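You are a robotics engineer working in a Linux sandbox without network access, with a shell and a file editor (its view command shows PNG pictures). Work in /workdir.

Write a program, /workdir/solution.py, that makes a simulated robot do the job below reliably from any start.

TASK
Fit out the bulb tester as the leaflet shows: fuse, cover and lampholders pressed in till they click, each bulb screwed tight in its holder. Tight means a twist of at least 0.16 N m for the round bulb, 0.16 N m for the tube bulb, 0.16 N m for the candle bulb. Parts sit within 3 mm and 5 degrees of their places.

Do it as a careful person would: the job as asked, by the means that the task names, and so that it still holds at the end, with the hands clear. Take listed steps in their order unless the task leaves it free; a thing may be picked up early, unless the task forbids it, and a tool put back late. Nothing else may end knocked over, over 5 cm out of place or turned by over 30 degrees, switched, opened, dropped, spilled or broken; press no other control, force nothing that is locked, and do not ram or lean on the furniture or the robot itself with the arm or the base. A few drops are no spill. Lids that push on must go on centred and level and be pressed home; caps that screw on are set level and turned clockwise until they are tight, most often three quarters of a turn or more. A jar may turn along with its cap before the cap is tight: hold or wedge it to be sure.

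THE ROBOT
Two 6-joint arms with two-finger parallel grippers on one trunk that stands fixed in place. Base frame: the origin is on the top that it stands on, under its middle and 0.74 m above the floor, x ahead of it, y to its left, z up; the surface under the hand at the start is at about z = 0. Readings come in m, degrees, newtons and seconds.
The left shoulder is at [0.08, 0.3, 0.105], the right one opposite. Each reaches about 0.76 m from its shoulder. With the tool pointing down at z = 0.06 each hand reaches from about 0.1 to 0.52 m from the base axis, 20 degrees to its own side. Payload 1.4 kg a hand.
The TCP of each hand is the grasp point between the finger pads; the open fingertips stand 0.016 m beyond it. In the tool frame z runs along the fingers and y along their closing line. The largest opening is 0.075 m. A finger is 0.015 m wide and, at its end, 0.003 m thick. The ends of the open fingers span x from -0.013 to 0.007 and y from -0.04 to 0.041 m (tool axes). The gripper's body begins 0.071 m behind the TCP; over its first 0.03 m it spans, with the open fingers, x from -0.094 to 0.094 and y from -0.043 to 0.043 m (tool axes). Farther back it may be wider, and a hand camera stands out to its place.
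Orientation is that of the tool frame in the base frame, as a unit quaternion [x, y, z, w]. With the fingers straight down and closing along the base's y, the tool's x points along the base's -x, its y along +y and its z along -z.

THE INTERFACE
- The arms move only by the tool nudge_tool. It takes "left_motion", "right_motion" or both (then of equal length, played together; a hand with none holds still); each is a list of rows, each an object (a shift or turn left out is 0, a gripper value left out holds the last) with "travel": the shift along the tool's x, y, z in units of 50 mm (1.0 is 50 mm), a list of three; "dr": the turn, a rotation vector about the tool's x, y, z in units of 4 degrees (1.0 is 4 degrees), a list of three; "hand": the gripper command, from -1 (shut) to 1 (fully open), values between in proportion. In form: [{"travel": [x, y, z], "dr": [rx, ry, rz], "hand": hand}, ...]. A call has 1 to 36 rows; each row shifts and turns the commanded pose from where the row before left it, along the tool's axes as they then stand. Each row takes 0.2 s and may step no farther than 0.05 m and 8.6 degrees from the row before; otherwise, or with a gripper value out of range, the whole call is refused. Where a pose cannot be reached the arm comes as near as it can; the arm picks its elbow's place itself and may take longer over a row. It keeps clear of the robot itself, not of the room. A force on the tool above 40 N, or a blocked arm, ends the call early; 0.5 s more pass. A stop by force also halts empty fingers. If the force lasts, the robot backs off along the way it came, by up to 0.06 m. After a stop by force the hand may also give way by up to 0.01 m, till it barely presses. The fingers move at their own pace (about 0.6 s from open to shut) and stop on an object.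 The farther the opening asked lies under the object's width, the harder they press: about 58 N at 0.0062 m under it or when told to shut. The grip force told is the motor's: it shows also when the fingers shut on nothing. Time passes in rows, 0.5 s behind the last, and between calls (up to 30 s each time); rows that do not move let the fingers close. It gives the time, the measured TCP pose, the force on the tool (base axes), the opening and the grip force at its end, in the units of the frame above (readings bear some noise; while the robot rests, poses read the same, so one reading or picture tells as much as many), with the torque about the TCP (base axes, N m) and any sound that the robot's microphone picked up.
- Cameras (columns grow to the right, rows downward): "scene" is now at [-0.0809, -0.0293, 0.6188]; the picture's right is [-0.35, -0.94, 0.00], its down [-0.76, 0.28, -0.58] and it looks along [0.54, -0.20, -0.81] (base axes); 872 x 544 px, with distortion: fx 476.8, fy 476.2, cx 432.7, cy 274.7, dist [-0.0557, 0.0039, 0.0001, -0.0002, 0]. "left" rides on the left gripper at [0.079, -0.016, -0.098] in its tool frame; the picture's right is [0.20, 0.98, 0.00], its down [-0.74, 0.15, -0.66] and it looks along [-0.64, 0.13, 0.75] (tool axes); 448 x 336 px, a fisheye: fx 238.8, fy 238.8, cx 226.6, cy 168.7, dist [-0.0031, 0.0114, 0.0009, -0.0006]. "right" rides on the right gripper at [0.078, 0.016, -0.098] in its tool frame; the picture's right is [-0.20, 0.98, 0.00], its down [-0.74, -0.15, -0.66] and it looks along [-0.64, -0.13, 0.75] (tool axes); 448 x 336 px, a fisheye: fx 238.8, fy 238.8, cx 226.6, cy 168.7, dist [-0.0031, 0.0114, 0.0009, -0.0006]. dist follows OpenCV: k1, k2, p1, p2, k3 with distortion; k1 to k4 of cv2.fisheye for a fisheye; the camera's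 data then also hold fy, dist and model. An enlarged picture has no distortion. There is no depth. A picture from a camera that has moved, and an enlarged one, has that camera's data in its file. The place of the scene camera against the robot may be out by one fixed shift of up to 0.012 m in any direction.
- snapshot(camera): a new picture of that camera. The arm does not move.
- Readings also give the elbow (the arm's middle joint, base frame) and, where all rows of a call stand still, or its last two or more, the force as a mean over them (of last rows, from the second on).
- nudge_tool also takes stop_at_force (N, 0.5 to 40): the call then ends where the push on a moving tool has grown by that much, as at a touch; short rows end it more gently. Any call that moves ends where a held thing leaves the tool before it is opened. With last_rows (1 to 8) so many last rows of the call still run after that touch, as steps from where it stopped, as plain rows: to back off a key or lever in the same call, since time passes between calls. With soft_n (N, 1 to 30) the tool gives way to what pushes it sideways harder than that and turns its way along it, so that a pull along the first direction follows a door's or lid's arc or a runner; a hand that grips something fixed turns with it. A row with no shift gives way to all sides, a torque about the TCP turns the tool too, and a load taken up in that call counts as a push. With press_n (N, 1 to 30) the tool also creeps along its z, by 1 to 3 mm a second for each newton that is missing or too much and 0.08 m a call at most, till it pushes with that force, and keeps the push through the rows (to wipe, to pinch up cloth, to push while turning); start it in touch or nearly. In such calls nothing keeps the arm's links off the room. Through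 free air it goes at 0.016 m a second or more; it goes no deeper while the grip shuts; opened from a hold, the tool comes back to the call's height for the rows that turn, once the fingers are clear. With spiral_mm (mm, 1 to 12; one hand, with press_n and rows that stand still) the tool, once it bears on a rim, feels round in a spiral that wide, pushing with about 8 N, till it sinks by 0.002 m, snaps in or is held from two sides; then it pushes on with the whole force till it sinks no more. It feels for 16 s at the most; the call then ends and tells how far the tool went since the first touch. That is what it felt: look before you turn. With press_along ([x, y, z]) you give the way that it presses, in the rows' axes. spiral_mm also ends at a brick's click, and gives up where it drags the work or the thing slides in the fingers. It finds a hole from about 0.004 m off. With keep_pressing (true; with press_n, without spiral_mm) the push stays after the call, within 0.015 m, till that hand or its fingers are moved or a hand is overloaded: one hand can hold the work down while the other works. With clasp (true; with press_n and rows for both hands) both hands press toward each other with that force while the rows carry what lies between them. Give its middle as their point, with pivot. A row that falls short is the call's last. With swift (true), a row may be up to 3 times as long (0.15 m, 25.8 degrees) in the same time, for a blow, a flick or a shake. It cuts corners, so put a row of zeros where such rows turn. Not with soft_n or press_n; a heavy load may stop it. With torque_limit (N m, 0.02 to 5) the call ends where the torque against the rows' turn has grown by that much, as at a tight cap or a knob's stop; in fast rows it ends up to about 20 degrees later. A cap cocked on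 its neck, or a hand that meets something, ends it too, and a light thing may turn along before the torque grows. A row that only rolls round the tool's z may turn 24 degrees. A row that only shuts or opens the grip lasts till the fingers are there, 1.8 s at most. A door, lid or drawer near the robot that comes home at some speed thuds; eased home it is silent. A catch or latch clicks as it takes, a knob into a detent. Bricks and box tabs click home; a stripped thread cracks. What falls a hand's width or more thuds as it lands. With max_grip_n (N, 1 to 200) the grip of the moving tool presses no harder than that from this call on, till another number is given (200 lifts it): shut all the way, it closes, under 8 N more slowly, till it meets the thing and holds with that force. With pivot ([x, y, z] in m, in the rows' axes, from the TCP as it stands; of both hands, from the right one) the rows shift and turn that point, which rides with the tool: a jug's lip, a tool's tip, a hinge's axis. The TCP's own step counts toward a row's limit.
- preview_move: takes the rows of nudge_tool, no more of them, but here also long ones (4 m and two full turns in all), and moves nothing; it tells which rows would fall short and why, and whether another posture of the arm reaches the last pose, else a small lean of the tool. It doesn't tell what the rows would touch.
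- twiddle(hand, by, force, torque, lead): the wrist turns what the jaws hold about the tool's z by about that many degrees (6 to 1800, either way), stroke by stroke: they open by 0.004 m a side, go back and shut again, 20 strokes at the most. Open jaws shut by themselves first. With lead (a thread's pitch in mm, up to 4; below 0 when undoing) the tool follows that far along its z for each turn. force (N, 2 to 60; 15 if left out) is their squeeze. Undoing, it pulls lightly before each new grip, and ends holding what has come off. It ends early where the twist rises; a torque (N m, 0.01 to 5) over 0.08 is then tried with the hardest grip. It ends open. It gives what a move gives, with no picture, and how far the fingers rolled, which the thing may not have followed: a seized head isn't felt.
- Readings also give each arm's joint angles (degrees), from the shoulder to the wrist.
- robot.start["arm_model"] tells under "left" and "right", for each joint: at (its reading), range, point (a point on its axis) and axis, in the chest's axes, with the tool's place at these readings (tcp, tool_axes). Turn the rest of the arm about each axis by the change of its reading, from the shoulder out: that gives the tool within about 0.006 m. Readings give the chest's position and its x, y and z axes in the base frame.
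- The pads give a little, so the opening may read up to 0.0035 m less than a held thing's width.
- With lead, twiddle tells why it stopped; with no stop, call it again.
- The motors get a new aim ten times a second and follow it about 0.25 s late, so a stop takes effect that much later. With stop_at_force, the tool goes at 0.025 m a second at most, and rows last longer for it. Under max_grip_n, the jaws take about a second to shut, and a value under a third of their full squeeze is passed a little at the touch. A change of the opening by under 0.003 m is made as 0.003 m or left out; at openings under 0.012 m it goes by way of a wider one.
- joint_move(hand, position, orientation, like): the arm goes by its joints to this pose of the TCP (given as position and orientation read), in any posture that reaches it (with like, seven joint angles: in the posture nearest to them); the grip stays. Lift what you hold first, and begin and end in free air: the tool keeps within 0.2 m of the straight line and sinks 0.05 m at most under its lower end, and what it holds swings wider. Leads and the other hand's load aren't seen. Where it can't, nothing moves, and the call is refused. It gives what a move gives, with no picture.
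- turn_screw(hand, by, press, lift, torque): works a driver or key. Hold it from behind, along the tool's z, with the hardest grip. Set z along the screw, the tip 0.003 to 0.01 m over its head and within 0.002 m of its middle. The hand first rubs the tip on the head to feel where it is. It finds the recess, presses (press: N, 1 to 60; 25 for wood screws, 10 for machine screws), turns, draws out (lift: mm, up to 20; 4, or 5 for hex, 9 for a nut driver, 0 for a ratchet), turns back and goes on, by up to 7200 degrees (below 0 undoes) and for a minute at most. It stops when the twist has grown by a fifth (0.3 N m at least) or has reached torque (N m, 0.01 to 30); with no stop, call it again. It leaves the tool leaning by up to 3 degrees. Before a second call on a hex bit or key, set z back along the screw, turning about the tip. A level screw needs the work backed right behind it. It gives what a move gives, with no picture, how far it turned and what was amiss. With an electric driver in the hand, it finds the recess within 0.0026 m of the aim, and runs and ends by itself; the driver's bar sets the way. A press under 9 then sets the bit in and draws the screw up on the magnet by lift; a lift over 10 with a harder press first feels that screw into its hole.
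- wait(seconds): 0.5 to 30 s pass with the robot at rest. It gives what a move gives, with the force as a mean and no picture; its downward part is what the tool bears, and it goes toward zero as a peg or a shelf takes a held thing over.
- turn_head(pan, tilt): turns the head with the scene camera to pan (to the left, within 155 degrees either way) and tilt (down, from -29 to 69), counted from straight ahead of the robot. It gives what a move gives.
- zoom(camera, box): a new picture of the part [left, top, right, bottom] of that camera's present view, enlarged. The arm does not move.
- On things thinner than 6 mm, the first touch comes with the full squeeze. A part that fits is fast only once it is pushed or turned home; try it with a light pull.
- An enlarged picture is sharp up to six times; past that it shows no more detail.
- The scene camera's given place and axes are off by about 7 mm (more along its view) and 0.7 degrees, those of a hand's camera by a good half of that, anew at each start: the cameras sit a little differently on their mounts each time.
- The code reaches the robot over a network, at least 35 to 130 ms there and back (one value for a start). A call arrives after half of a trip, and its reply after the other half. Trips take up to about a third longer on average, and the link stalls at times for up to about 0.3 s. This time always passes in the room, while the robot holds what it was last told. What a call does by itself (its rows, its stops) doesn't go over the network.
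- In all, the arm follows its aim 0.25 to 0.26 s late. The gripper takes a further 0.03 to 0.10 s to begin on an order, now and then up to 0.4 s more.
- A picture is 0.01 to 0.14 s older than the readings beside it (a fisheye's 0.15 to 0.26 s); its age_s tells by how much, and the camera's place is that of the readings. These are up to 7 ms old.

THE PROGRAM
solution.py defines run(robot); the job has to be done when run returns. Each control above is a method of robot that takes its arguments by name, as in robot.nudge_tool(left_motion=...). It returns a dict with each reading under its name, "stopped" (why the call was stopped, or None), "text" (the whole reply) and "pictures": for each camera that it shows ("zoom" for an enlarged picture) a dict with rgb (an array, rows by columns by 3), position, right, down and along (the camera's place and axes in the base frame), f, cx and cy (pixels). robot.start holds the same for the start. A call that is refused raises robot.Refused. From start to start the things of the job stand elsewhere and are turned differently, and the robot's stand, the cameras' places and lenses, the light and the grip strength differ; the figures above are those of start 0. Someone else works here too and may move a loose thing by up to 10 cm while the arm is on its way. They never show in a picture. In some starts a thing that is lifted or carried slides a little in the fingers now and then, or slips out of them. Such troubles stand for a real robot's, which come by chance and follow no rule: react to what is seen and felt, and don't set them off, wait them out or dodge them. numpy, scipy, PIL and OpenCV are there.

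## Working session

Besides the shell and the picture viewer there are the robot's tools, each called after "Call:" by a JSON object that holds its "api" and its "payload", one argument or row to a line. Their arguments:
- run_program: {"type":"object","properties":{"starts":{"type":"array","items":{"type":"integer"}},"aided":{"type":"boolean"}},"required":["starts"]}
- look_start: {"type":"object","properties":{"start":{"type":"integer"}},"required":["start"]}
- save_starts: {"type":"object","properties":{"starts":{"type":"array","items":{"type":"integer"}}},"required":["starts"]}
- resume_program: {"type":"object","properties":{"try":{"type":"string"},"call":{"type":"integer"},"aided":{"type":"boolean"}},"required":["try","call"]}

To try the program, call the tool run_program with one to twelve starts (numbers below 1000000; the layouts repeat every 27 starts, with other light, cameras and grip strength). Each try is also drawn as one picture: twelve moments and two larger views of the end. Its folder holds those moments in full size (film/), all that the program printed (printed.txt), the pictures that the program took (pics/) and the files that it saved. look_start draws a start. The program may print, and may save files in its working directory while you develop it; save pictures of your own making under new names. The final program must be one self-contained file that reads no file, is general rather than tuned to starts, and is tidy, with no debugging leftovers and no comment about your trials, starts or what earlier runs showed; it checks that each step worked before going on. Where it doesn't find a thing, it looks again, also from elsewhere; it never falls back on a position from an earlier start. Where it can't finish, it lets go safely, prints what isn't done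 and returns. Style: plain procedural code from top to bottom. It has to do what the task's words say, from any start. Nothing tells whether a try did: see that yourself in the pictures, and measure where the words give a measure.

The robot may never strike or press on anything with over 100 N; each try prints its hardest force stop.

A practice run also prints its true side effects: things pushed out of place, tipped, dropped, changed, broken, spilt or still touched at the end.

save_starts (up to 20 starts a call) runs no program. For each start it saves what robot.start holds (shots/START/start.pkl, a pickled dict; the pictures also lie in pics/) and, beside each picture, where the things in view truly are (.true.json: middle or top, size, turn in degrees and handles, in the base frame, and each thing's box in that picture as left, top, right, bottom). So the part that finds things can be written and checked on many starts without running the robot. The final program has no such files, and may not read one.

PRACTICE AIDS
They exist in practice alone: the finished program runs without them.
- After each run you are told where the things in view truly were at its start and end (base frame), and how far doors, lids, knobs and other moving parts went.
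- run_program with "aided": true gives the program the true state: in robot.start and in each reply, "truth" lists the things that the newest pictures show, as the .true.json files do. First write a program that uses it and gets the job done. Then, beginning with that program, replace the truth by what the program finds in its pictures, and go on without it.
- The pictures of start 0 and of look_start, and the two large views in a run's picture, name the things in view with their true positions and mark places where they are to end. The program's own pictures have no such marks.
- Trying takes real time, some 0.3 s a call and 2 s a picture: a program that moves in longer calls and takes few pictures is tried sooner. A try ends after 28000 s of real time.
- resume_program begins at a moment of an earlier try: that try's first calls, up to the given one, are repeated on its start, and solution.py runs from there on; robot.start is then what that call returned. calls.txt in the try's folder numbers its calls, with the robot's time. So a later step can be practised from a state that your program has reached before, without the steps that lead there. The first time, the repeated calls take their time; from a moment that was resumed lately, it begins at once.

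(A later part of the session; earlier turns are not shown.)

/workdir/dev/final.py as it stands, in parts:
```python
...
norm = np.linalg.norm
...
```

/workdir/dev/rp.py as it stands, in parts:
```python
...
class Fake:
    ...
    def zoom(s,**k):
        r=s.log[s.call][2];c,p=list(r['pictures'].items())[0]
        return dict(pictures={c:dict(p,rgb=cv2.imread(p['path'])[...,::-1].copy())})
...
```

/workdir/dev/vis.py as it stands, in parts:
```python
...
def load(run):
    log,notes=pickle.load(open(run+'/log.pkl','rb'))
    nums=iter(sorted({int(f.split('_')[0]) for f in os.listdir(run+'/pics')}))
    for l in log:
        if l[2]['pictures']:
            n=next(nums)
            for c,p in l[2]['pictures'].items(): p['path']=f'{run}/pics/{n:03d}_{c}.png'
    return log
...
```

Call:
{"api": "run_program", "payload": {
  "starts": [225,201,202,203,204,206,207,208,209,210,211,212],
  "aided": false
}}

```text
start 225: the program ran to its end; ended at 954 s after 497 calls; force stops 0; side effects: none; picture: runs/061_start225/film.png
truly, at the start (base frame, m): white lampholder middle [0.17, -0.234, 0.022], turned -133.0 degrees; round bulb middle [0.221, -0.759, 0.019], turned -97.0 degrees; black lampholder middle [0.206, -0.102, 0.022], turned 50.0 degrees; tube bulb middle [0.162, -0.36, 0.014], turned -148.0 degrees; brown lampholder middle [0.365, 0.169, 0.015], turned -46.0 degrees; candle bulb middle [0.247, -0.22, 0.017], turned -111.0 degrees; fuse cover middle [0.486, -0.148, 0.014], turned -8.0 degrees; leaflet middle [0.528, -0.406, 0.133], turned -90.0 degrees; fuse cradle middle [0.375, -0.537, 0.012], turned -67.0 degrees; bulb block middle [0.23, -0.59, 0.012], turned -90.0 degrees
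truly, at the end (base frame, m): white lampholder middle [0.34, -0.175, 0.05], turned -91.0 degrees; round bulb middle [0.34, -0.175, 0.095], turned -61.0 degrees; black lampholder middle [0.34, -0.26, 0.05], turned -1.0 degrees; tube bulb middle [0.34, -0.259, 0.101], turned 42.0 degrees; brown lampholder middle [0.34, -0.34, 0.05], turned -92.0 degrees; candle bulb middle [0.34, -0.34, 0.104], turned 0.0 degrees; fuse cover middle [0.34, -0.42, 0.05], turned -90.0 degrees
The tester is fitted out.

start 201: the program ran to its end; ended at 1018 s after 512 calls; force stops 0; side effects: none; picture: runs/061_start201/film.png
truly, at the start (base frame, m): white lampholder middle [0.233, -0.331, 0.022], turned 29.0 degrees; round bulb middle [0.471, -0.212, 0.019], turned -82.0 degrees; black lampholder middle [0.241, -0.241, 0.022], turned -5.0 degrees; tube bulb middle [0.398, -0.288, 0.014], turned -70.0 degrees; brown lampholder middle [0.067, -0.145, 0.015], turned -18.0 degrees; candle bulb middle [0.585, -0.286, 0.017], turned -100.0 degrees; cartridge fuse middle [0.681, -0.137, 0.005], turned -99.0 degrees; leaflet middle [0.402, 0.154, 0.133], turned 13.0 degrees; bulb block middle [0.64, -0.22, 0.012], turned 0.0 degrees; fuse cradle middle [0.63, -0.13, 0.012], turned 0.0 degrees
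truly, at the end (base frame, m): white lampholder middle [0.225, -0.11, 0.051], turned 89.0 degrees; round bulb middle [0.224, -0.11, 0.096], turned 74.0 degrees; black lampholder middle [0.31, -0.11, 0.05], turned -2.0 degrees; tube bulb middle [0.31, -0.11, 0.101], turned 89.0 degrees; brown lampholder middle [0.39, -0.11, 0.05], turned -92.0 degrees; candle bulb middle [0.39, -0.11, 0.105], turned 102.0 degrees; fuse cover middle [0.47, -0.11, 0.05], turned 180.0 degrees
The tester is fitted out.

start 202: the program ran to its end; ended at 932 s after 494 calls; force stops 0; side effects: none; picture: runs/061_start202/film.png
truly, at the start (base frame, m): white lampholder middle [0.185, -0.181, 0.022], turned 24.0 degrees; round bulb middle [0.603, -0.256, 0.019], turned -8.0 degrees; black lampholder middle [0.25, 0.018, 0.022], turned -38.0 degrees; tube bulb middle [0.645, -0.368, 0.014], turned 50.0 degrees; brown lampholder middle [0.131, -0.051, 0.015], turned -172.0 degrees; candle bulb middle [0.265, -0.39, 0.017], turned -86.0 degrees; cartridge fuse middle [0.325, -0.296, 0.005], turned 64.0 degrees; fuse cover middle [0.209, -0.31, 0.014], turned -106.0 degrees; fuse cradle middle [0.566, -0.396, 0.012], turned -45.0 degrees; bulb block middle [0.509, -0.467, 0.012], turned -45.0 degrees; leaflet middle [0.668, -0.015, 0.133], turned -57.0 degrees
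truly, at the end (base frame, m): white lampholder middle [0.293, -0.096, 0.05], turned 44.0 degrees; round bulb middle [0.293, -0.096, 0.095], turned 57.0 degrees; black lampholder middle [0.353, -0.156, 0.05], turned -47.0 degrees; tube bulb middle [0.353, -0.155, 0.101], turned -4.0 degrees; brown lampholder middle [0.41, -0.212, 0.05], turned -137.0 degrees; candle bulb middle [0.41, -0.212, 0.104], turned 57.0 degrees; fuse cover middle [0.467, -0.269, 0.05], turned 135.0 degrees
Setback: the cartridge fuse is not where it was
The tester is fitted out.

start 203: the program ran to its end; ended at 855 s after 455 calls; force stops 0; side effects: none; picture: runs/061_start203/film.png
truly, at the start (base frame, m): white lampholder middle [0.189, 0.027, 0.022], turned -15.0 degrees; round bulb middle [0.412, -0.361, 0.019], turned 4.0 degrees; black lampholder middle [0.153, -0.218, 0.022], turned -76.0 degrees; tube bulb middle [0.295, -0.512, 0.014], turned -112.0 degrees; brown lampholder middle [0.176, -0.148, 0.015], turned -63.0 degrees; candle bulb middle [0.428, -0.628, 0.017], turned 52.0 degrees; cartridge fuse middle [0.545, -0.368, 0.005], turned -118.0 degrees; fuse cover middle [0.313, -0.351, 0.014], turned 27.0 degrees; bulb block middle [0.509, -0.467, 0.012], turned -45.0 degrees; fuse cradle middle [0.593, -0.385, 0.012], turned -59.0 degrees; leaflet middle [0.636, -0.1, 0.133], turned -29.0 degrees
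truly, at the end (base frame, m): white lampholder middle [0.293, -0.096, 0.05], turned -46.0 degrees; round bulb middle [0.293, -0.096, 0.095], turned 28.0 degrees; black lampholder middle [0.354, -0.156, 0.05], turned -47.0 degrees; tube bulb middle [0.353, -0.155, 0.101], turned 27.0 degrees; brown lampholder middle [0.41, -0.212, 0.05], turned -137.0 degrees; candle bulb middle [0.41, -0.212, 0.104], turned 13.0 degrees; fuse cover middle [0.467, -0.269, 0.05], turned -45.0 degrees
The tester is fitted out.

start 204: the program ran to its end; ended at 1002 s after 528 calls; force stops 0; side effects: none; picture: runs/061_start204/film.png
truly, at the start (base frame, m): white lampholder middle [0.297, -0.2, 0.022], turned -56.0 degrees; round bulb middle [0.765, -0.378, 0.019], turned -127.0 degrees; black lampholder middle [0.205, -0.031, 0.022], turned -102.0 degrees; tube bulb middle [0.371, -0.276, 0.014], turned 82.0 degrees; brown lampholder middle [0.476, 0.02, 0.015], turned -50.0 degrees; candle bulb middle [0.246, -0.283, 0.017], turned 171.0 degrees; fuse cover middle [0.133, -0.113, 0.014], turned -131.0 degrees; bulb block middle [0.544, -0.431, 0.012], turned -45.0 degrees; fuse cradle middle [0.601, -0.361, 0.012], turned -45.0 degrees; leaflet middle [0.698, 0.056, 0.133], turned -48.0 degrees
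truly, at the end (base frame, m): white lampholder middle [0.329, -0.06, 0.05], turned -46.0 degrees; round bulb middle [0.328, -0.061, 0.095], turned 60.0 degrees; black lampholder middle [0.389, -0.12, 0.05], turned -137.0 degrees; tube bulb middle [0.388, -0.12, 0.101], turned 43.0 degrees; brown lampholder middle [0.445, -0.177, 0.05], turned -137.0 degrees; candle bulb middle [0.445, -0.177, 0.104], turned 57.0 degrees; fuse cover middle [0.502, -0.233, 0.05], turned 135.0 degrees
The tester is fitted out.

start 206: the program ran to its end; ended at 1077 s after 584 calls; force stops 0; side effects: none; picture: runs/061_start206/film.png
truly, at the start (base frame, m): white lampholder middle [0.254, -0.294, 0.022], turned -27.0 degrees; round bulb middle [0.585, -0.167, 0.019], turned 22.0 degrees; black lampholder middle [0.204, -0.192, 0.022], turned 144.0 degrees; tube bulb middle [0.298, -0.146, 0.014], turned -125.0 degrees; brown lampholder middle [0.252, 0.139, 0.015], turned 91.0 degrees; candle bulb middle [0.616, -0.342, 0.017], turned 57.0 degrees; cartridge fuse middle [0.515, -0.235, 0.005], turned 13.0 degrees; fuse cover middle [0.124, 0.07, 0.014], turned 133.0 degrees; bulb block middle [0.474, -0.361, 0.012], turned -45.0 degrees; fuse cradle middle [0.53, -0.29, 0.012], turned -45.0 degrees; leaflet middle [0.641, 0.051, 0.133], turned -52.0 degrees
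truly, at the end (base frame, m): white lampholder middle [0.258, 0.011, 0.05], turned 44.0 degrees; round bulb middle [0.258, 0.011, 0.095], turned 73.0 degrees; black lampholder middle [0.318, -0.05, 0.05], turned 133.0 degrees; tube bulb middle [0.318, -0.05, 0.101], turned 60.0 degrees; brown lampholder middle [0.375, -0.106, 0.05], turned -137.0 degrees; candle bulb middle [0.375, -0.106, 0.104], turned 25.0 degrees; fuse cover middle [0.431, -0.163, 0.05], turned -45.0 degrees
Setback: the white lampholder is not where it was
The tester is fitted out.

start 207: the program ran to its end; ended at 1050 s after 551 calls; force stops 0; side effects: none; picture: runs/061_start207/film.png
truly, at the start (base frame, m): white lampholder middle [0.182, -0.187, 0.022], turned -64.0 degrees; round bulb middle [0.23, -0.318, 0.019], turned 110.0 degrees; black lampholder middle [0.152, 0.034, 0.022], turned -4.0 degrees; tube bulb middle [0.271, -0.233, 0.014], turned -44.0 degrees; brown lampholder middle [0.235, -0.112, 0.015], turned 89.0 degrees; candle bulb middle [0.736, -0.257, 0.017], turned 44.0 degrees; cartridge fuse middle [0.348, -0.19, 0.005], turned -137.0 degrees; fuse cover middle [0.271, 0.108, 0.014], turned 2.0 degrees; bulb block middle [0.509, -0.396, 0.012], turned -45.0 degrees; fuse cradle middle [0.566, -0.325, 0.012], turned -45.0 degrees; leaflet middle [0.551, 0.131, 0.133], turned -32.0 degrees
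truly, at the end (base frame, m): white lampholder middle [0.293, -0.025, 0.05], turned -46.0 degrees; round bulb middle [0.293, -0.025, 0.095], turned 59.0 degrees; black lampholder middle [0.353, -0.085, 0.05], turned -46.0 degrees; tube bulb middle [0.353, -0.085, 0.101], turned 74.0 degrees; brown lampholder middle [0.41, -0.141, 0.05], turned -137.0 degrees; candle bulb middle [0.41, -0.141, 0.105], turned 2.0 degrees; fuse cover middle [0.467, -0.198, 0.05], turned 135.0 degrees
Setback: the fuse cover is not where it was
The tester is fitted out.

start 208: the program ran to its end; ended at 1082 s after 565 calls; force stops 0; side effects: none; picture: runs/061_start208/film.png
truly, at the start (base frame, m): white lampholder middle [0.205, -0.335, 0.022], turned 46.0 degrees; round bulb middle [0.378, -0.281, 0.04], turned -81.0 degrees; black lampholder middle [0.139, 0.19, 0.022], turned -84.0 degrees; tube bulb middle [0.562, -0.26, 0.014], turned 32.0 degrees; brown lampholder middle [0.179, -0.177, 0.015], turned 132.0 degrees; candle bulb middle [0.424, -0.341, 0.017], turned -110.0 degrees; cartridge fuse middle [0.701, -0.311, 0.005], turned -140.0 degrees; fuse cover middle [0.044, -0.079, 0.014], turned 40.0 degrees; bulb block middle [0.509, -0.467, 0.012], turned -45.0 degrees; fuse cradle middle [0.668, -0.349, 0.012], turned -7.0 degrees; leaflet middle [0.577, -0.028, 0.133], turned -35.0 degrees
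truly, at the end (base frame, m): white lampholder middle [0.293, -0.095, 0.05], turned 134.0 degrees; round bulb middle [0.293, -0.095, 0.095], turned 122.0 degrees; black lampholder middle [0.354, -0.156, 0.05], turned -137.0 degrees; tube bulb middle [0.353, -0.156, 0.101], turned 58.0 degrees; brown lampholder middle [0.41, -0.212, 0.05], turned -137.0 degrees; candle bulb middle [0.41, -0.212, 0.104], turned 58.0 degrees; fuse cover middle [0.467, -0.269, 0.05], turned -45.0 degrees
Setback: something is in the hand's way
Setback: the cartridge fuse is not where it was
The tester is fitted out.

start 209: the program ran to its end; ended at 949 s after 498 calls; force stops 0; side effects: none; picture: runs/061_start209/film.png
truly, at the start (base frame, m): white lampholder middle [0.179, -0.226, 0.022], turned 100.0 degrees; round bulb middle [0.613, -0.164, 0.019], turned 115.0 degrees; black lampholder middle [0.043, -0.097, 0.022], turned 122.0 degrees; tube bulb middle [0.313, -0.316, 0.014], turned -41.0 degrees; brown lampholder middle [0.154, 0.134, 0.015], turned -125.0 degrees; candle bulb middle [0.247, -0.194, 0.017], turned -165.0 degrees; cartridge fuse middle [0.499, -0.477, 0.005], turned -46.0 degrees; fuse cover middle [0.12, 0.042, 0.014], turned -149.0 degrees; bulb block middle [0.474, -0.361, 0.012], turned -45.0 degrees; fuse cradle middle [0.53, -0.29, 0.012], turned -45.0 degrees; leaflet middle [0.514, 0.136, 0.133], turned -60.0 degrees
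truly, at the end (base frame, m): white lampholder middle [0.258, 0.01, 0.05], turned 134.0 degrees; round bulb middle [0.258, 0.01, 0.095], turned 14.0 degrees; black lampholder middle [0.318, -0.049, 0.05], turned 134.0 degrees; tube bulb middle [0.318, -0.049, 0.101], turned 57.0 degrees; brown lampholder middle [0.375, -0.106, 0.05], turned -47.0 degrees; candle bulb middle [0.374, -0.106, 0.104], turned 57.0 degrees; fuse cover middle [0.431, -0.163, 0.05], turned 135.0 degrees
The tester is fitted out.

start 210: the program ran to its end; ended at 1062 s after 554 calls; force stops 0; side effects: none; picture: runs/061_start210/film.png
truly, at the start (base frame, m): white lampholder middle [0.189, 0.124, 0.022], turned -153.0 degrees; round bulb middle [0.624, -0.26, 0.019], turned -31.0 degrees; black lampholder middle [0.253, 0.008, 0.022], turned -46.0 degrees; tube bulb middle [0.305, -0.381, 0.014], turned -167.0 degrees; brown lampholder middle [0.182, -0.2, 0.015], turned 80.0 degrees; candle bulb middle [0.331, -0.272, 0.017], turned -131.0 degrees; cartridge fuse middle [0.626, -0.567, 0.005], turned -9.0 degrees; fuse cover middle [0.231, -0.316, 0.014], turned -120.0 degrees; fuse cradle middle [0.566, -0.396, 0.012], turned -45.0 degrees; bulb block middle [0.509, -0.467, 0.012], turned -45.0 degrees; leaflet middle [0.675, -0.009, 0.133], turned -55.0 degrees
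truly, at the end (base frame, m): white lampholder middle [0.293, -0.096, 0.05], turned 134.0 degrees; round bulb middle [0.292, -0.096, 0.096], turned -3.0 degrees; black lampholder middle [0.354, -0.156, 0.05], turned -47.0 degrees; tube bulb middle [0.353, -0.156, 0.101], turned 44.0 degrees; brown lampholder middle [0.41, -0.212, 0.05], turned -137.0 degrees; candle bulb middle [0.41, -0.211, 0.105], turned 41.0 degrees; fuse cover middle [0.467, -0.269, 0.05], turned 135.0 degrees
The tester is fitted out.

start 211: the program ran to its end; ended at 1075 s after 572 calls; force stops 0; side effects: none; picture: runs/061_start211/film.png
truly, at the start (base frame, m): white lampholder middle [0.165, -0.256, 0.022], turned 78.0 degrees; round bulb middle [0.302, -0.502, 0.019], turned -73.0 degrees; black lampholder middle [0.157, -0.164, 0.022], turned 118.0 degrees; tube bulb middle [0.327, -0.368, 0.014], turned -42.0 degrees; brown lampholder middle [0.119, 0.05, 0.015], turned -160.0 degrees; candle bulb middle [0.682, -0.264, 0.017], turned 47.0 degrees; fuse cover middle [0.075, -0.089, 0.014], turned 95.0 degrees; fuse cradle middle [0.558, -0.389, 0.012], turned -53.0 degrees; bulb block middle [0.509, -0.467, 0.012], turned -45.0 degrees; leaflet middle [0.54, 0.069, 0.133], turned -55.0 degrees
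truly, at the end (base frame, m): white lampholder middle [0.293, -0.096, 0.05], turned 44.0 degrees; round bulb middle [0.293, -0.096, 0.095], turned 58.0 degrees; black lampholder middle [0.353, -0.155, 0.05], turned 134.0 degrees; tube bulb middle [0.353, -0.155, 0.101], turned 73.0 degrees; brown lampholder middle [0.41, -0.212, 0.05], turned -137.0 degrees; candle bulb middle [0.41, -0.211, 0.105], turned 23.0 degrees; fuse cover middle [0.467, -0.269, 0.05], turned 135.0 degrees
The tester is fitted out.

start 212: the program ran to its end; ended at 910 s after 478 calls; force stops 0; side effects: none; picture: runs/061_start212/film.png
truly, at the start (base frame, m): white lampholder middle [0.192, -0.212, 0.022], turned 93.0 degrees; round bulb middle [0.664, -0.381, 0.019], turned -15.0 degrees; black lampholder middle [0.157, 0.029, 0.022], turned 114.0 degrees; tube bulb middle [0.531, -0.521, 0.046], turned 34.0 degrees; brown lampholder middle [0.149, 0.119, 0.015], turned 86.0 degrees; candle bulb middle [0.284, -0.361, 0.017], turned 138.0 degrees; cartridge fuse middle [0.527, -0.351, 0.005], turned 81.0 degrees; fuse cover middle [0.308, 0.054, 0.014], turned 26.0 degrees; fuse cradle middle [0.566, -0.396, 0.012], turned -45.0 degrees; bulb block middle [0.473, -0.52, 0.012], turned -43.0 degrees; leaflet middle [0.574, 0.025, 0.133], turned -41.0 degrees
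truly, at the end (base frame, m): white lampholder middle [0.293, -0.096, 0.05], turned 134.0 degrees; round bulb middle [0.293, -0.096, 0.095], turned 72.0 degrees; black lampholder middle [0.354, -0.155, 0.05], turned 44.0 degrees; tube bulb middle [0.354, -0.155, 0.101], turned -92.0 degrees; brown lampholder middle [0.41, -0.212, 0.05], turned -137.0 degrees; candle bulb middle [0.409, -0.212, 0.105], turned 25.0 degrees; fuse cover middle [0.467, -0.269, 0.05], turned -45.0 degrees
Setback: the fuse cover is not where it was
The tester is fitted out.
```

View /workdir/runs/061_start225/film.png

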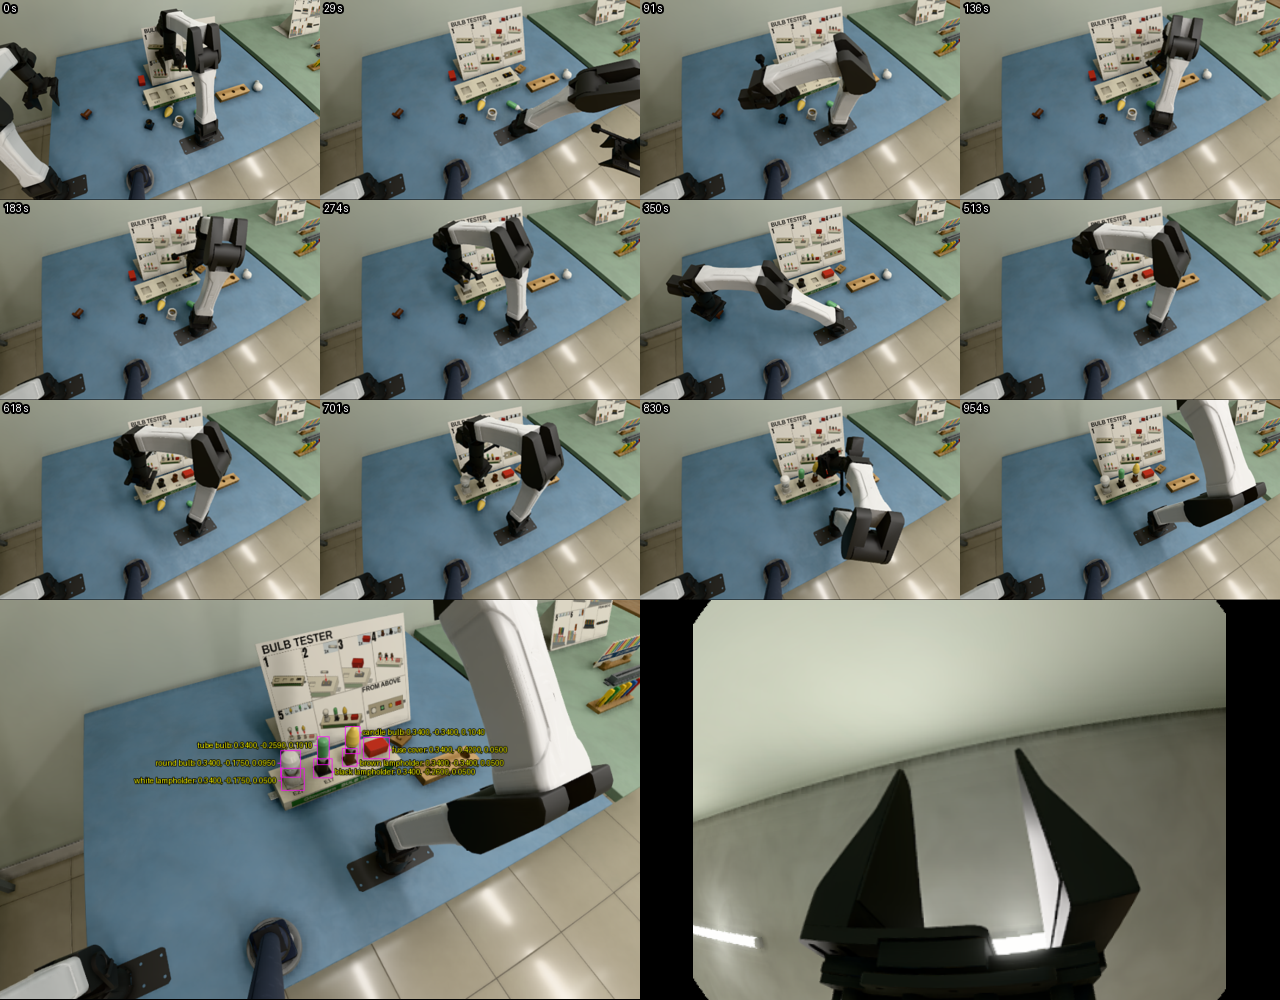

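```bash
cd /workdir/runs && ls 061_start225 061_start225/film | head -40; ls 061_start225/pics | wc -l; sed -n '1,3p;120,135p' 061_start225/calls.txt | cut -c1-220; grep -c -i -E "snap|click" 061_start*/calls.txt
```

```text
061_start225:
calls.txt
film
film.png
pics
printed.txt
solution.py

061_start225/film:
00_0s.png
01_29s.png
02_91s.png
03_136s.png
04_183s.png
05_274s.png
06_350s.png
07_513s.png
08_618s.png
09_701s.png
10_830s.png
11_954s.png
240
1 1.7 s turn_head
2 1.8 s snapshot
3 7.7 s zoom
120 194.4 s nudge_tool
121 195.6 s nudge_tool
122 197.0 s nudge_tool
123 198.8 s nudge_tool
124 206.4 s nudge_tool
125 208.0 s nudge_tool
126 208.0 s snapshot
127 208.2 s zoom
128 210.9 s nudge_tool
129 212.1 s nudge_tool
130 213.7 s nudge_tool
131 214.9 s nudge_tool
132 216.4 s nudge_tool
133 218.1 s nudge_tool
134 219.8 s nudge_tool
135 219.9 s zoom
061_start201/calls.txt:17
061_start202/calls.txt:15
061_start203/calls.txt:11
061_start204/calls.txt:15
061_start206/calls.txt:18
061_start207/calls.txt:16
061_start208/calls.txt:19
061_start209/calls.txt:15
061_start210/calls.txt:15
061_start211/calls.txt:18
061_start212/calls.txt:15
061_start225/calls.txt:13
```

```bash
cd /workdir && cat src/g_handling.py
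```

```text
# ---------------------------------------------------------------- taking and carrying a part

def nearest_twin(part, T, like):
    options = T @ part.twins
    return options[norm(gap(like, options)[:, 3:], axis=1).argmin()]


def held_pose(w):
    return w.arm.tool @ inv(w.grip)


def lookout(w, grip):
    """The posture a little short of a grip, raised where the hand camera would look too flatly along the bench.

    The error of a nearly straight arm changes fast with its bend, so it looks with the bend that it will grip with.
    """
    too_low = max(grip[Z, 3] + 0.085 - (grip @ BACK @ w.arm.told_mount)[Z, 3], 0)
    options = posture_for(shift(np.outer([1, 0.7, 0.4, 0], too_low * UP)) @ grip @ BACK, w.arm.foot)
    elbow = posture_for(grip, w.arm.foot)[ELBOW]
    bends = elbow if elbow < WELL_BENT else np.maximum(options[:, ELBOW], WELL_BENT)
    options = np.vstack([with_elbow(options, bends), options])
    options = options[joint_room(w.arm, options) > 0]
    room = room_along(w, options)
    return options[room >= min(room[-1], 0.015)][0]


def draw_near(w, part):
    """Rolls or drags the part a little way toward the arm, if it lies too far off to be gripped."""
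    far = norm(carry(inv(w.arm.foot) @ w.things[part.name], MODELS[part.name]["middle"])[:2]) > SURE_REACH
    stroke = plan_rake(w, part) if far else None
    if stroke is not None:
        set_jaws(w, 0, max_grip_n=10)
        go(w, stroke[0])
        settle(w, raised(tool_pose(stroke[1], w.arm.foot), 0.012), 0.0025)
        slide(w, tool_pose(stroke[2], w.arm.foot))
        travel(w, np.vstack([np.linspace(a, b, 10) for a, b in zip(stroke[2:], stroke[3:])]), 0.06)


def reach_for(w, part):
    """Brings the open hand before the part and checks that it and its neighbours are still where they were."""
    for _ in range(4):
        known, move = w.things[part.name], plan_move(w, part)
        if move is None:
            draw_near(w, part)
            del w.things[part.name]
            raise Setback("no way to grip the %s where it lay" % part.name)
        w.tried.append(move.take)
        if w.arm.opening > move.opening + 0.002:
            set_jaws(w, move.opening)
        go(w, lookout(w, move.take))
        set_jaws(w, move.opening)
        others_moved = check_things(w)
        seen = inspect(w, "hand", part.name, known)
        if seen is None:
            w.things.pop(part.name, None)
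            raise Setback("the %s is not where it was" % part.name)
        seen = w.things[part.name] = nearest_twin(part, seen, known)
        change = gap(known, seen, MODELS[part.name]["middle"])
        note("hand sees", part.name, change[:3] * 1000, np.degrees(change[3:]))  #D
        if not others_moved and norm(change[:3]) < 0.006 and norm(change[3:]) < rad(8):
            move.take = seen @ inv(known) @ move.take
            return move
        w.tried.pop()
    raise Setback("the %s does not keep still" % part.name)


def take(w, part):
    move = reach_for(w, part)
    if norm(gap(w.arm.tool, move.take @ BACK)[:3]) > 0.015:
        slide(w, move.take @ BACK)
    for short, within in ((0.024, 0.0018), (0.011, 0.0012), (0, 0.0012)):
        settle(w, move.take @ shift(-short * UP), within)
    if gap(np.eye(4), inv(w.arm.tool) @ move.take)[Z] > 0.0035:
        raise Setback("the fingers do not get round the " + part.name)
    set_jaws(w, 0, max_grip_n=part.squeeze)
    if abs(w.arm.opening + 0.001 - move.width) > 0.005:
        raise Setback("the grip on the %s missed" % part.name)
    centred = w.arm.tool @ shift((inv(w.arm.tool) @ move.take)[:3, 3] * [0, 1, 0])
    w.held, w.grip = part.name, inv(w.things.pop(part.name)) @ centred
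    return move


def measure_grip(w, pictures):
    """Fits how the held part sits in the fingers. Gives how far it has slid, or infinity if it can't be made out."""
    model, freedom = MODELS[w.held], np.r_[mm([1.5, 0.5, 1.5]), rad([2, 4, 2])]
    views = [(dict(p, pose=inv(p["tool"]) @ p["pose"], screens=[(m, inv(p["tool"]) @ T) for m, T in p["screens"]]),
              model) for p in pictures]
    best = edge_fit(views, inv(w.grip), freedom)
    for slip in rad([0, 0, 0, -10, 10, -20, 20, -35, 35, -50, 50, -70, 70]):
        if slip and best["share"] > 0.85:
            break
        T = shift(PADS) @ spin(Y, slip) @ shift(-PADS) @ inv(w.grip)
        if slip:
            T = edge_search(views, T, 2.5 * freedom)
        fit = edge_fit(views, edge_search(views, T, freedom), freedom)
        if fit["share"] > best["share"] + 0.01 + abs(slip) / 10 and fit["count"] > 0.7 * best["count"]:
            best = fit
    if best["share"] < 0.6 or best["count"] < 25:
        note("HELD PART NOT SEEN")  #D
        return np.inf
    for p, m in views: edge_terms(p, m, best["pose"], 1); shown(p, "held %.2f %d" % (best["share"], best["count"]))  #D
    d = gap(inv(w.grip), best["pose"], carry(w.grip, PADS)); note("held", best["share"], best["count"], d[:3] * 1000, np.degrees(d[3:]))  #D
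    change, w.grip = norm(gap(inv(w.grip), best["pose"])[:3]), inv(best["pose"])
    return change


def lower_onto(w, T):
    """Lowers the held part with a few newtons at most, steering it over the pose T."""
    arm, goal, stuck = w.arm, T @ w.grip, 0
    while stuck < 2:
        height = gap(goal, arm.tool)[Z]
        strain = strain_of(arm)
        step = np.clip(strain + gap(arm.tool, raised(goal, height - 0.0045))[:3], -0.01, 0.01) - strain
        slide(w, shift(arm.tool[:3, 3] + step - goal[:3, 3]) @ goal)
        stuck += strain[Z] < -0.003 and height - gap(goal, arm.tool)[Z] < 0.001 or height < -0.01
        note("   lower", gap(goal, arm.tool)[:3] * 1000, "strain", (strain + step) * 1000, "F", np.array(w.reply["right_force"]))  #D


def let_go(w, opening):
    relax(w)
    w.things[w.held], w.held = held_pose(w), None
    away = w.arm.tool @ BACK
    set_jaws(w, opening)
    slide(w, raised(away, 0.003))


def leave_at(w, T, opening):
    name = w.held
    lower_onto(w, T)
    let_go(w, opening)
    w.things[name] = T


def set_down(w, part, planned=None):
    """Sets the held part down in the planned pose if it can, else where that is handiest."""
    opening, rests = w.arm.opening + 0.012, free_rests(w, part, held_pose(w), 60)
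    if planned is not None:
        rests[0] = planned
    costs, tools = (item[:, 0] for item in grip_options(w, part, rests, w.grip[None], np.array([opening])))
    costs += [0 if at_rest(part.name, T) else 3 for T in rests]
    best = 0 if planned is not None and costs[0] < NEVER else costs.argmin()
    if costs[best] >= NEVER:
        raise Setback("no place to set the %s down" % part.name)
    go(w, posture_for(raised(tools[best], 0.022), w.arm.foot))
    slide(w, raised(tools[best], 0.006))
    leave_at(w, tools[best] @ inv(w.grip), opening)


def bring(w, part):
    """Takes the part and holds it over its place; on the way it is set down and gripped anew as often as needed."""
    for _ in range(7):
        move = take(w, part)
        slide(w, raised(move.take, 0.025), rest=2)
        if np.isinf(measure_grip(w, [look(w, "hand", around(part.name, held_pose(w), 0.012))])):
            leave_at(w, move.take @ inv(w.grip), move.opening)
            continue
        set_trim(w, np.eye(4))
        costs, tools = grip_options(w, part, goal_pose(w, part)[None], w.grip[None], np.array([move.opening]))
        if move.rest is None and costs[0, 0] < NEVER:
            w.tried.append(tools[0, 0])
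            go(w, posture_for(raised(tools[0, 0], part.entry + 0.015), w.arm.foot))
            return tools[0, 0] @ inv(w.grip)
        set_down(w, part, move.rest)
    raise Setback("no grip brings the %s to its place" % part.name)


# ---------------------------------------------------------------- setting a part in and pressing it home

def trim_arm(w, picture, name):
    """Takes out what is left of the arm's error in this posture, by where a fixed thing appears to the hand.

    Gives how large that error was, or infinity where the thing could not be made out.
    """
    views, T, fit = [(picture, MODELS[name])], w.things[name], dict(share=-1)
    for size in (1, 2, 4, 4):
        guess = edge_search(views, T, spread(size, size, 0.3, 0.3)) if size > 1 else T
        wider = edge_fit(views, edge_search(views, guess, spread(1, 1, 0.2, 0.2)), spread(1.2, 1.2, 0.3, 0.3))
        if wider["share"] > fit["share"] + 0.04:
            fit = wider
        if fit["share"] > 0.9:
            break
    edge_terms(picture, MODELS[name], fit["pose"], 1); shown(picture, "trim %.2f %d" % (fit["share"], fit["count"]))  #D
    d = gap(w.arm.tool, T @ inv(fit["pose"]) @ w.arm.tool); note("trim", fit["share"], fit["count"], d[:3] * 1000, np.degrees(d[3:]))  #D
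    if fit["share"] < 0.6 or fit["count"] < 35:
        return np.inf
    change = T @ inv(fit["pose"])
    set_trim(w, change @ w.arm.trim)
    picture.update(pose=change @ picture["pose"], tool=change @ picture["tool"])
    return norm(gap(w.arm.tool, change @ w.arm.tool)[:3])


def line_up(w, part, goal):
    """Holds the part straight over its place, as both cameras see it."""
    error = np.inf
    for height in part.entry + mm([11, 8, 14]):
        settle(w, raised(goal, height) @ w.grip, 0.0025)
        close = look(w, "hand", np.vstack([around(part.name, held_pose(w), 0.015), around(part.name, goal, 0.03)]))
        error = min(error, trim_arm(w, close, part.mate))
        slip = measure_grip(w, [close, look(w, "scene", around(part.name, held_pose(w), 0.01))])
        if slip < 0.002 and error < 0.003:
            break
    if np.isinf(error + slip):
        raise Setback("can't see the %s over its place" % part.name)
    settle(w, raised(goal, part.entry + 0.005) @ w.grip, 0.0008)


def bends_for(arm, forces):
    """How far the aim of each soft joint must lie past it for the pads to exert these forces."""
    levers = gap(arm.tool, tool_pose(arm.q + 1e-6 * np.eye(6), arm.foot), PADS)[:, :3] / 1e-6
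    return forces @ levers.T / STIFFNESS


def push(w, forces):
    """Exerts these forces one after the other, and then none."""
    aims = np.vstack([w.arm.aim, w.arm.read + bends_for(w.arm, forces), w.arm.read])
    nudge(w, np.vstack([np.linspace(a, b, int(np.abs(b - a).sum() / rad(5)) + 2)[1:] for a, b in zip(aims, aims[1:])]))


def wiggle(w):
    a = np.linspace(0, 4 * np.pi, 24)
    push(w, np.c_[3.5 * np.sin(a / 4) * np.cos(a), 3.5 * np.sin(a / 4) * np.sin(a), 0 * a - 4])


def press_home(w):
    """Presses the held part down, harder each time, till it clicks or the arm can't press harder in this posture."""
    arm = w.arm
    for force in (12, 20, 28, 35):
        bends = bends_for(arm, -force * UP)
        free = joint_room(arm, arm.q + bends) > 0 and own_room(arm, arm.read[None] + bends, arm.opening)[0] > 0
        if "snap" not in w.heard and free and np.abs(bends).max() < rad(20):
            push(w, np.outer([0.3, 0.6, 1, 1, 1, 1, 0.5], -force * UP))
            note("press", force, w.heard, w.arm.tool[2, 3] * 1000)  #D
    return "snap" in w.heard


def set_in(w, part):
    """Brings the part and lowers it into its place. All but a bulb are pressed as well."""
    goal = bring(w, part)
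    for _ in range(3):
        line_up(w, part, goal)
        lower_onto(w, goal)
        if gap(goal, held_pose(w))[Z] > max(part.seat + 0.0015, 0.003):
            wiggle(w)
            note("WIGGLED", gap(goal, held_pose(w))[:3] * 1000)  #D
        if part.mate == "tester":
            press_home(w)
        note("set in", part.name, gap(goal, held_pose(w))[:3] * 1000)  #D
        if "snap" in w.heard or gap(goal, held_pose(w))[Z] < min(part.seat + 0.003, part.entry - 0.0015):
            let_go(w, w.arm.opening + 0.012)
            return
        slide(w, raised(goal, part.entry + 0.015) @ w.grip)
    raise Setback("the %s does not go in" % part.name)


def in_place(w, part, T):
    """Whether the part in this pose stands in its place, home or not."""
    goal, slack = goal_pose(w, part), part.seat if part.mate == "tester" else part.entry - 0.003
    miss = gap(goal, nearest_twin(part, T, goal))
    return norm(miss[:2]) < 0.003 + slack / 5 and -0.004 < miss[Z] < 0.003 + slack and norm(miss[3:5]) < rad(12)


def click_in(w, part):
    if not in_place(w, part, w.things[part.name]):
        w.heard = ""
        set_in(w, part)
    if "snap" not in w.heard:
        move = take(w, part)
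        if not press_home(w):
            raise Setback("the %s does not click" % part.name)
        let_go(w, move.opening)


# ---------------------------------------------------------------- screwing a bulb in

def plan_stroke(w, part, opening):
    """The longest clockwise sweep of tool poses about the bulb's axis; the hand leans only where that gains much."""
    loose, best = raised(goal_pose(w, part), part.seat), []
    for tilt in (0, -10, 10, -20, 20, -30, 30):
        tools = loose @ spin(Z, -rad(np.arange(0, 720, 5))) @ grip_at([0, 0, part.waist], tilt, 11)
        q = posture_for(tools, w.arm.foot)
        free = joint_room(w.arm, q) > rad(2.5)
        if free.any():
            free[free] = clearance(w, q[free], opening, skip=[part.name]).min(1) > 0.008
            sweep = max(np.split(tools, np.flatnonzero(~free)), key=len)[1:]
            best = sweep if len(sweep) > 1.15 * len(best) else best
    if len(best) < 8:
        raise Setback("no room to turn the " + part.name)
    note("stroke", 5 * len(best), np.degrees(np.arccos(-best[0][2, 2])))  #D
    return best


def plan_way_in(w, sweep, opening):
    """A pose of the sweep at which the open fingers can come round the bulb, and the pose to come from."""
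    ways = shift(mm([[0, 0, -55], [0, 0, -40], [-30, 0, -35], [-38, 0, -15], [-42, 0, 0],
                     [-30, 0, -55], [0, 0, -70]]))
    stations = (sweep[:, None] @ ways).reshape(-1, 4, 4)
    q = posture_for(stations, w.arm.foot)
    room = np.minimum(joint_room(w.arm, q) - rad(2), rad(4)) / 4
    room[room > 0] = np.minimum(room[room > 0], clearance(w, q[room > 0], opening).min(1))
    best = (room - 2e-5 * np.arange(len(room))).argmax()
    note("way in", best // len(ways), best % len(ways), room[best] * 1000)  #D
    return best // len(ways), stations[best]


def swing(w, sweep, index):
    """Turns the open hand about the bulb to that pose of the sweep."""
    now = norm(gap(w.arm.tool, sweep)[:, 3:], axis=1).argmin()
    if now != index:
        travel(w, posture_for(sweep[np.linspace(now, index, abs(now - index) + 1).astype(int)], w.arm.foot), 0.2)
    settle(w, sweep[index], 0.0012)


def twist(w):
    return w.reply[w.arm.side + "_wrist_torque"][Z]


def tighten(w, part):
    """Turns on in small steps. Tells whether the twist rose to well over what is asked, friction allowed for."""
    axis, twists = shift(goal_pose(w, part)[:3, 3]), []
    for _ in range(14):
        T = axis @ spin(Z, -rad(2.5)) @ inv(axis) @ w.arm.tool
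        if joint_room(w.arm, posture_for(T, w.arm.foot) + w.arm.aim - w.arm.read) < 0:
            break
        slide(w, T, rest=2)
        twists.append(twist(w))
        if min(twists[-2:]) > 2.5 * TIGHT and len(twists) > 1 or len(twists) > 3 and max(twists) < TIGHT:
            break
    note("twists", np.array(twists))  #D
    return len(twists) > 1 and min(twists[-2:]) > 2.5 * TIGHT


def look_at_bulb(w, part):
    """Measures with both cameras how high the bulb stands over its seat."""
    T, freedom = w.things.pop(part.name), spread(1.5, 3, 3, 1)
    close = look(w, "hand", np.vstack([around(part.mate, w.things[part.mate], 0.06), around(part.name, T, 0.01)]))
    close["screens"].append((MODELS[part.name], T))
    trim_arm(w, close, "tester")
    views = [(picture, MODELS[part.name]) for picture in (close, look(w, "scene", around(part.name, T, 0.015)))]
    fit = max((edge_fit(views, edge_search(views, T, freedom), freedom) for _ in range(3)), key=lambda f: f["share"])
    for p, m in views: edge_terms(p, m, fit["pose"], 1); shown(p, "bulb %.2f %d" % (fit["share"], fit["count"]))  #D
    note("bulb at", gap(goal_pose(w, part), fit["pose"])[:3] * 1000, np.degrees(np.arccos(fit["pose"][2, 2])), fit["share"], fit["count"])  #D
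    if fit["share"] < 0.65 or fit["count"] < 40 or not in_place(w, part, fit["pose"]):
        raise Setback("the %s is not in its holder" % part.name)
    w.things[part.name] = fit["pose"]
    return gap(goal_pose(w, part), fit["pose"])[Z]


def screw_in(w, part):
    if not in_place(w, part, w.things[part.name]):
        set_in(w, part)
        set_trim(w, np.eye(4))
    opening = part.widths[0] + 0.016
    sweep = plan_stroke(w, part, opening)
    index, station = plan_way_in(w, sweep, opening)
    set_jaws(w, opening)
    go(w, posture_for(station, w.arm.foot), rest=3)
    height = np.clip(look_at_bulb(w, part), 0, part.seat)
    settle(w, sweep[index], 0.002)
    tight, turned = False, 0
    while not tight and turned < 1800:
        stroke = raised(sweep, height - part.seat)
        swing(w, stroke, 0)
        set_jaws(w, 0, max_grip_n=part.squeeze)
        start = w.arm.tool
        nudge(w, aims_along(w.arm, posture_for(raised(stroke, -0.005), w.arm.foot), 0.18, 0), torque_limit=0.22)
        tight = bool(w.reply["stopped"]) and tighten(w, part)
        turned += 5 * max(norm(gap(w.arm.tool, sweep)[:, 3:], axis=1).argmin(), 12)
        height = max(height + min(gap(start, w.arm.tool)[Z], 0), 0)
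        note("screw", turned, height * 1000, tight, [(t["centre"][2], t["yaw"], t["tilt"]) for t in w.reply.get("truth") or [] if t["name"] == part.name])  #D
        relax(w)
        set_jaws(w, opening)
    swing(w, raised(sweep, height - part.seat), index)
    settle(w, station, 0.004)
    w.things[part.name] = raised(goal_pose(w, part), height)
    if look_at_bulb(w, part) > 0.004 or not tight:
        raise Setback("the %s does not screw home" % part.name)
```

```bash
cd /workdir/runs && grep -v -E "s (nudge_tool|zoom|snapshot|turn_head)$" 061_start225/calls.txt | cut -c1-170 | head -24
```

```text
(no output)
```

```bash
cd /workdir/dev && OMP_NUM_THREADS=1 python3 - <<'E'
import glob,cv2,numpy as np
ims=[]
for d in sorted(glob.glob('/workdir/runs/061_*')):
    im=cv2.imread(sorted(glob.glob(d+'/film/*.png'))[-1]);h,w=im.shape[:2]
    c=cv2.resize(im[int(.08*h):int(.68*h),int(.2*w):int(.8*w)],(480,300),interpolation=cv2.INTER_AREA)
    cv2.putText(c,d[-3:],(5,20),0,0.7,(0,255,255),2);ims.append(c)
cv2.imwrite('/workdir/view/ends061.jpg',np.vstack([np.hstack(ims[i:i+3]) for i in range(0,12,3)]),[1,90])
E
```

```text
(no output)
```

```bash
cd /workdir/dev && cat $(ls ../runs/061_start225/pics/*zoom.json | head -1) | tr -d ' \n' | cut -c1-500; echo; OMP_NUM_THREADS=1 python3 - <<'E'
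import glob,cv2,numpy as np,json
P={225:(.34,-.42),201:(.47,-.11),202:(.467,-.269),203:(.467,-.269),204:(.502,-.233),206:(.431,-.163),207:(.467,-.198),208:(.467,-.269),209:(.431,-.163),210:(.467,-.269),211:(.467,-.269),212:(.467,-.269)}
ims=[]
for s,p in sorted(P.items()):
    p=np.r_[p,.06];pick=None
    for f in sorted(glob.glob(f'/workdir/runs/061_start{s}/pics/*zoom.json')):
        j=json.load(open(f));j=j.get('camera',j) if isinstance(j.get('camera'),dict) else j
        e=np.array(j['position']);a=np.array(j['along']);d=p-e
        if np.linalg.norm(d)<.185 and np.linalg.norm(np.cross(d,a))<.035:
            im=cv2.imread(f[:-4]+'png');b,g,r=im.astype(int).transpose(2,0,1)
            if ((r>1.8*g)&(r>1.8*b)&(r>60)).mean()>.04: pick=im;break
    c=cv2.resize(pick,(400,330),interpolation=cv2.INTER_AREA) if pick is not None else np.zeros((330,400,3),'u1')
    cv2.putText(c,f'{s} {f[-13:-10]}',(5,20),0,0.7,(0,255,255),2);ims.append(c)
cv2.imwrite('/workdir/view/fuse061.jpg',np.vstack([np.hstack(ims[i:i+4]) for i in range(0,12,4)]),[1,90])
E
```

```text
{"position":[-0.072,-0.0186,0.6256],"right":[-0.2067,-0.9784,0.0],"down":[-0.7496,0.1584,-0.6427],"along":[0.6288,-0.1328,-0.7661],"f":1752.7,"cx":25.3,"cy":212.1,"age_s":0.028}
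```

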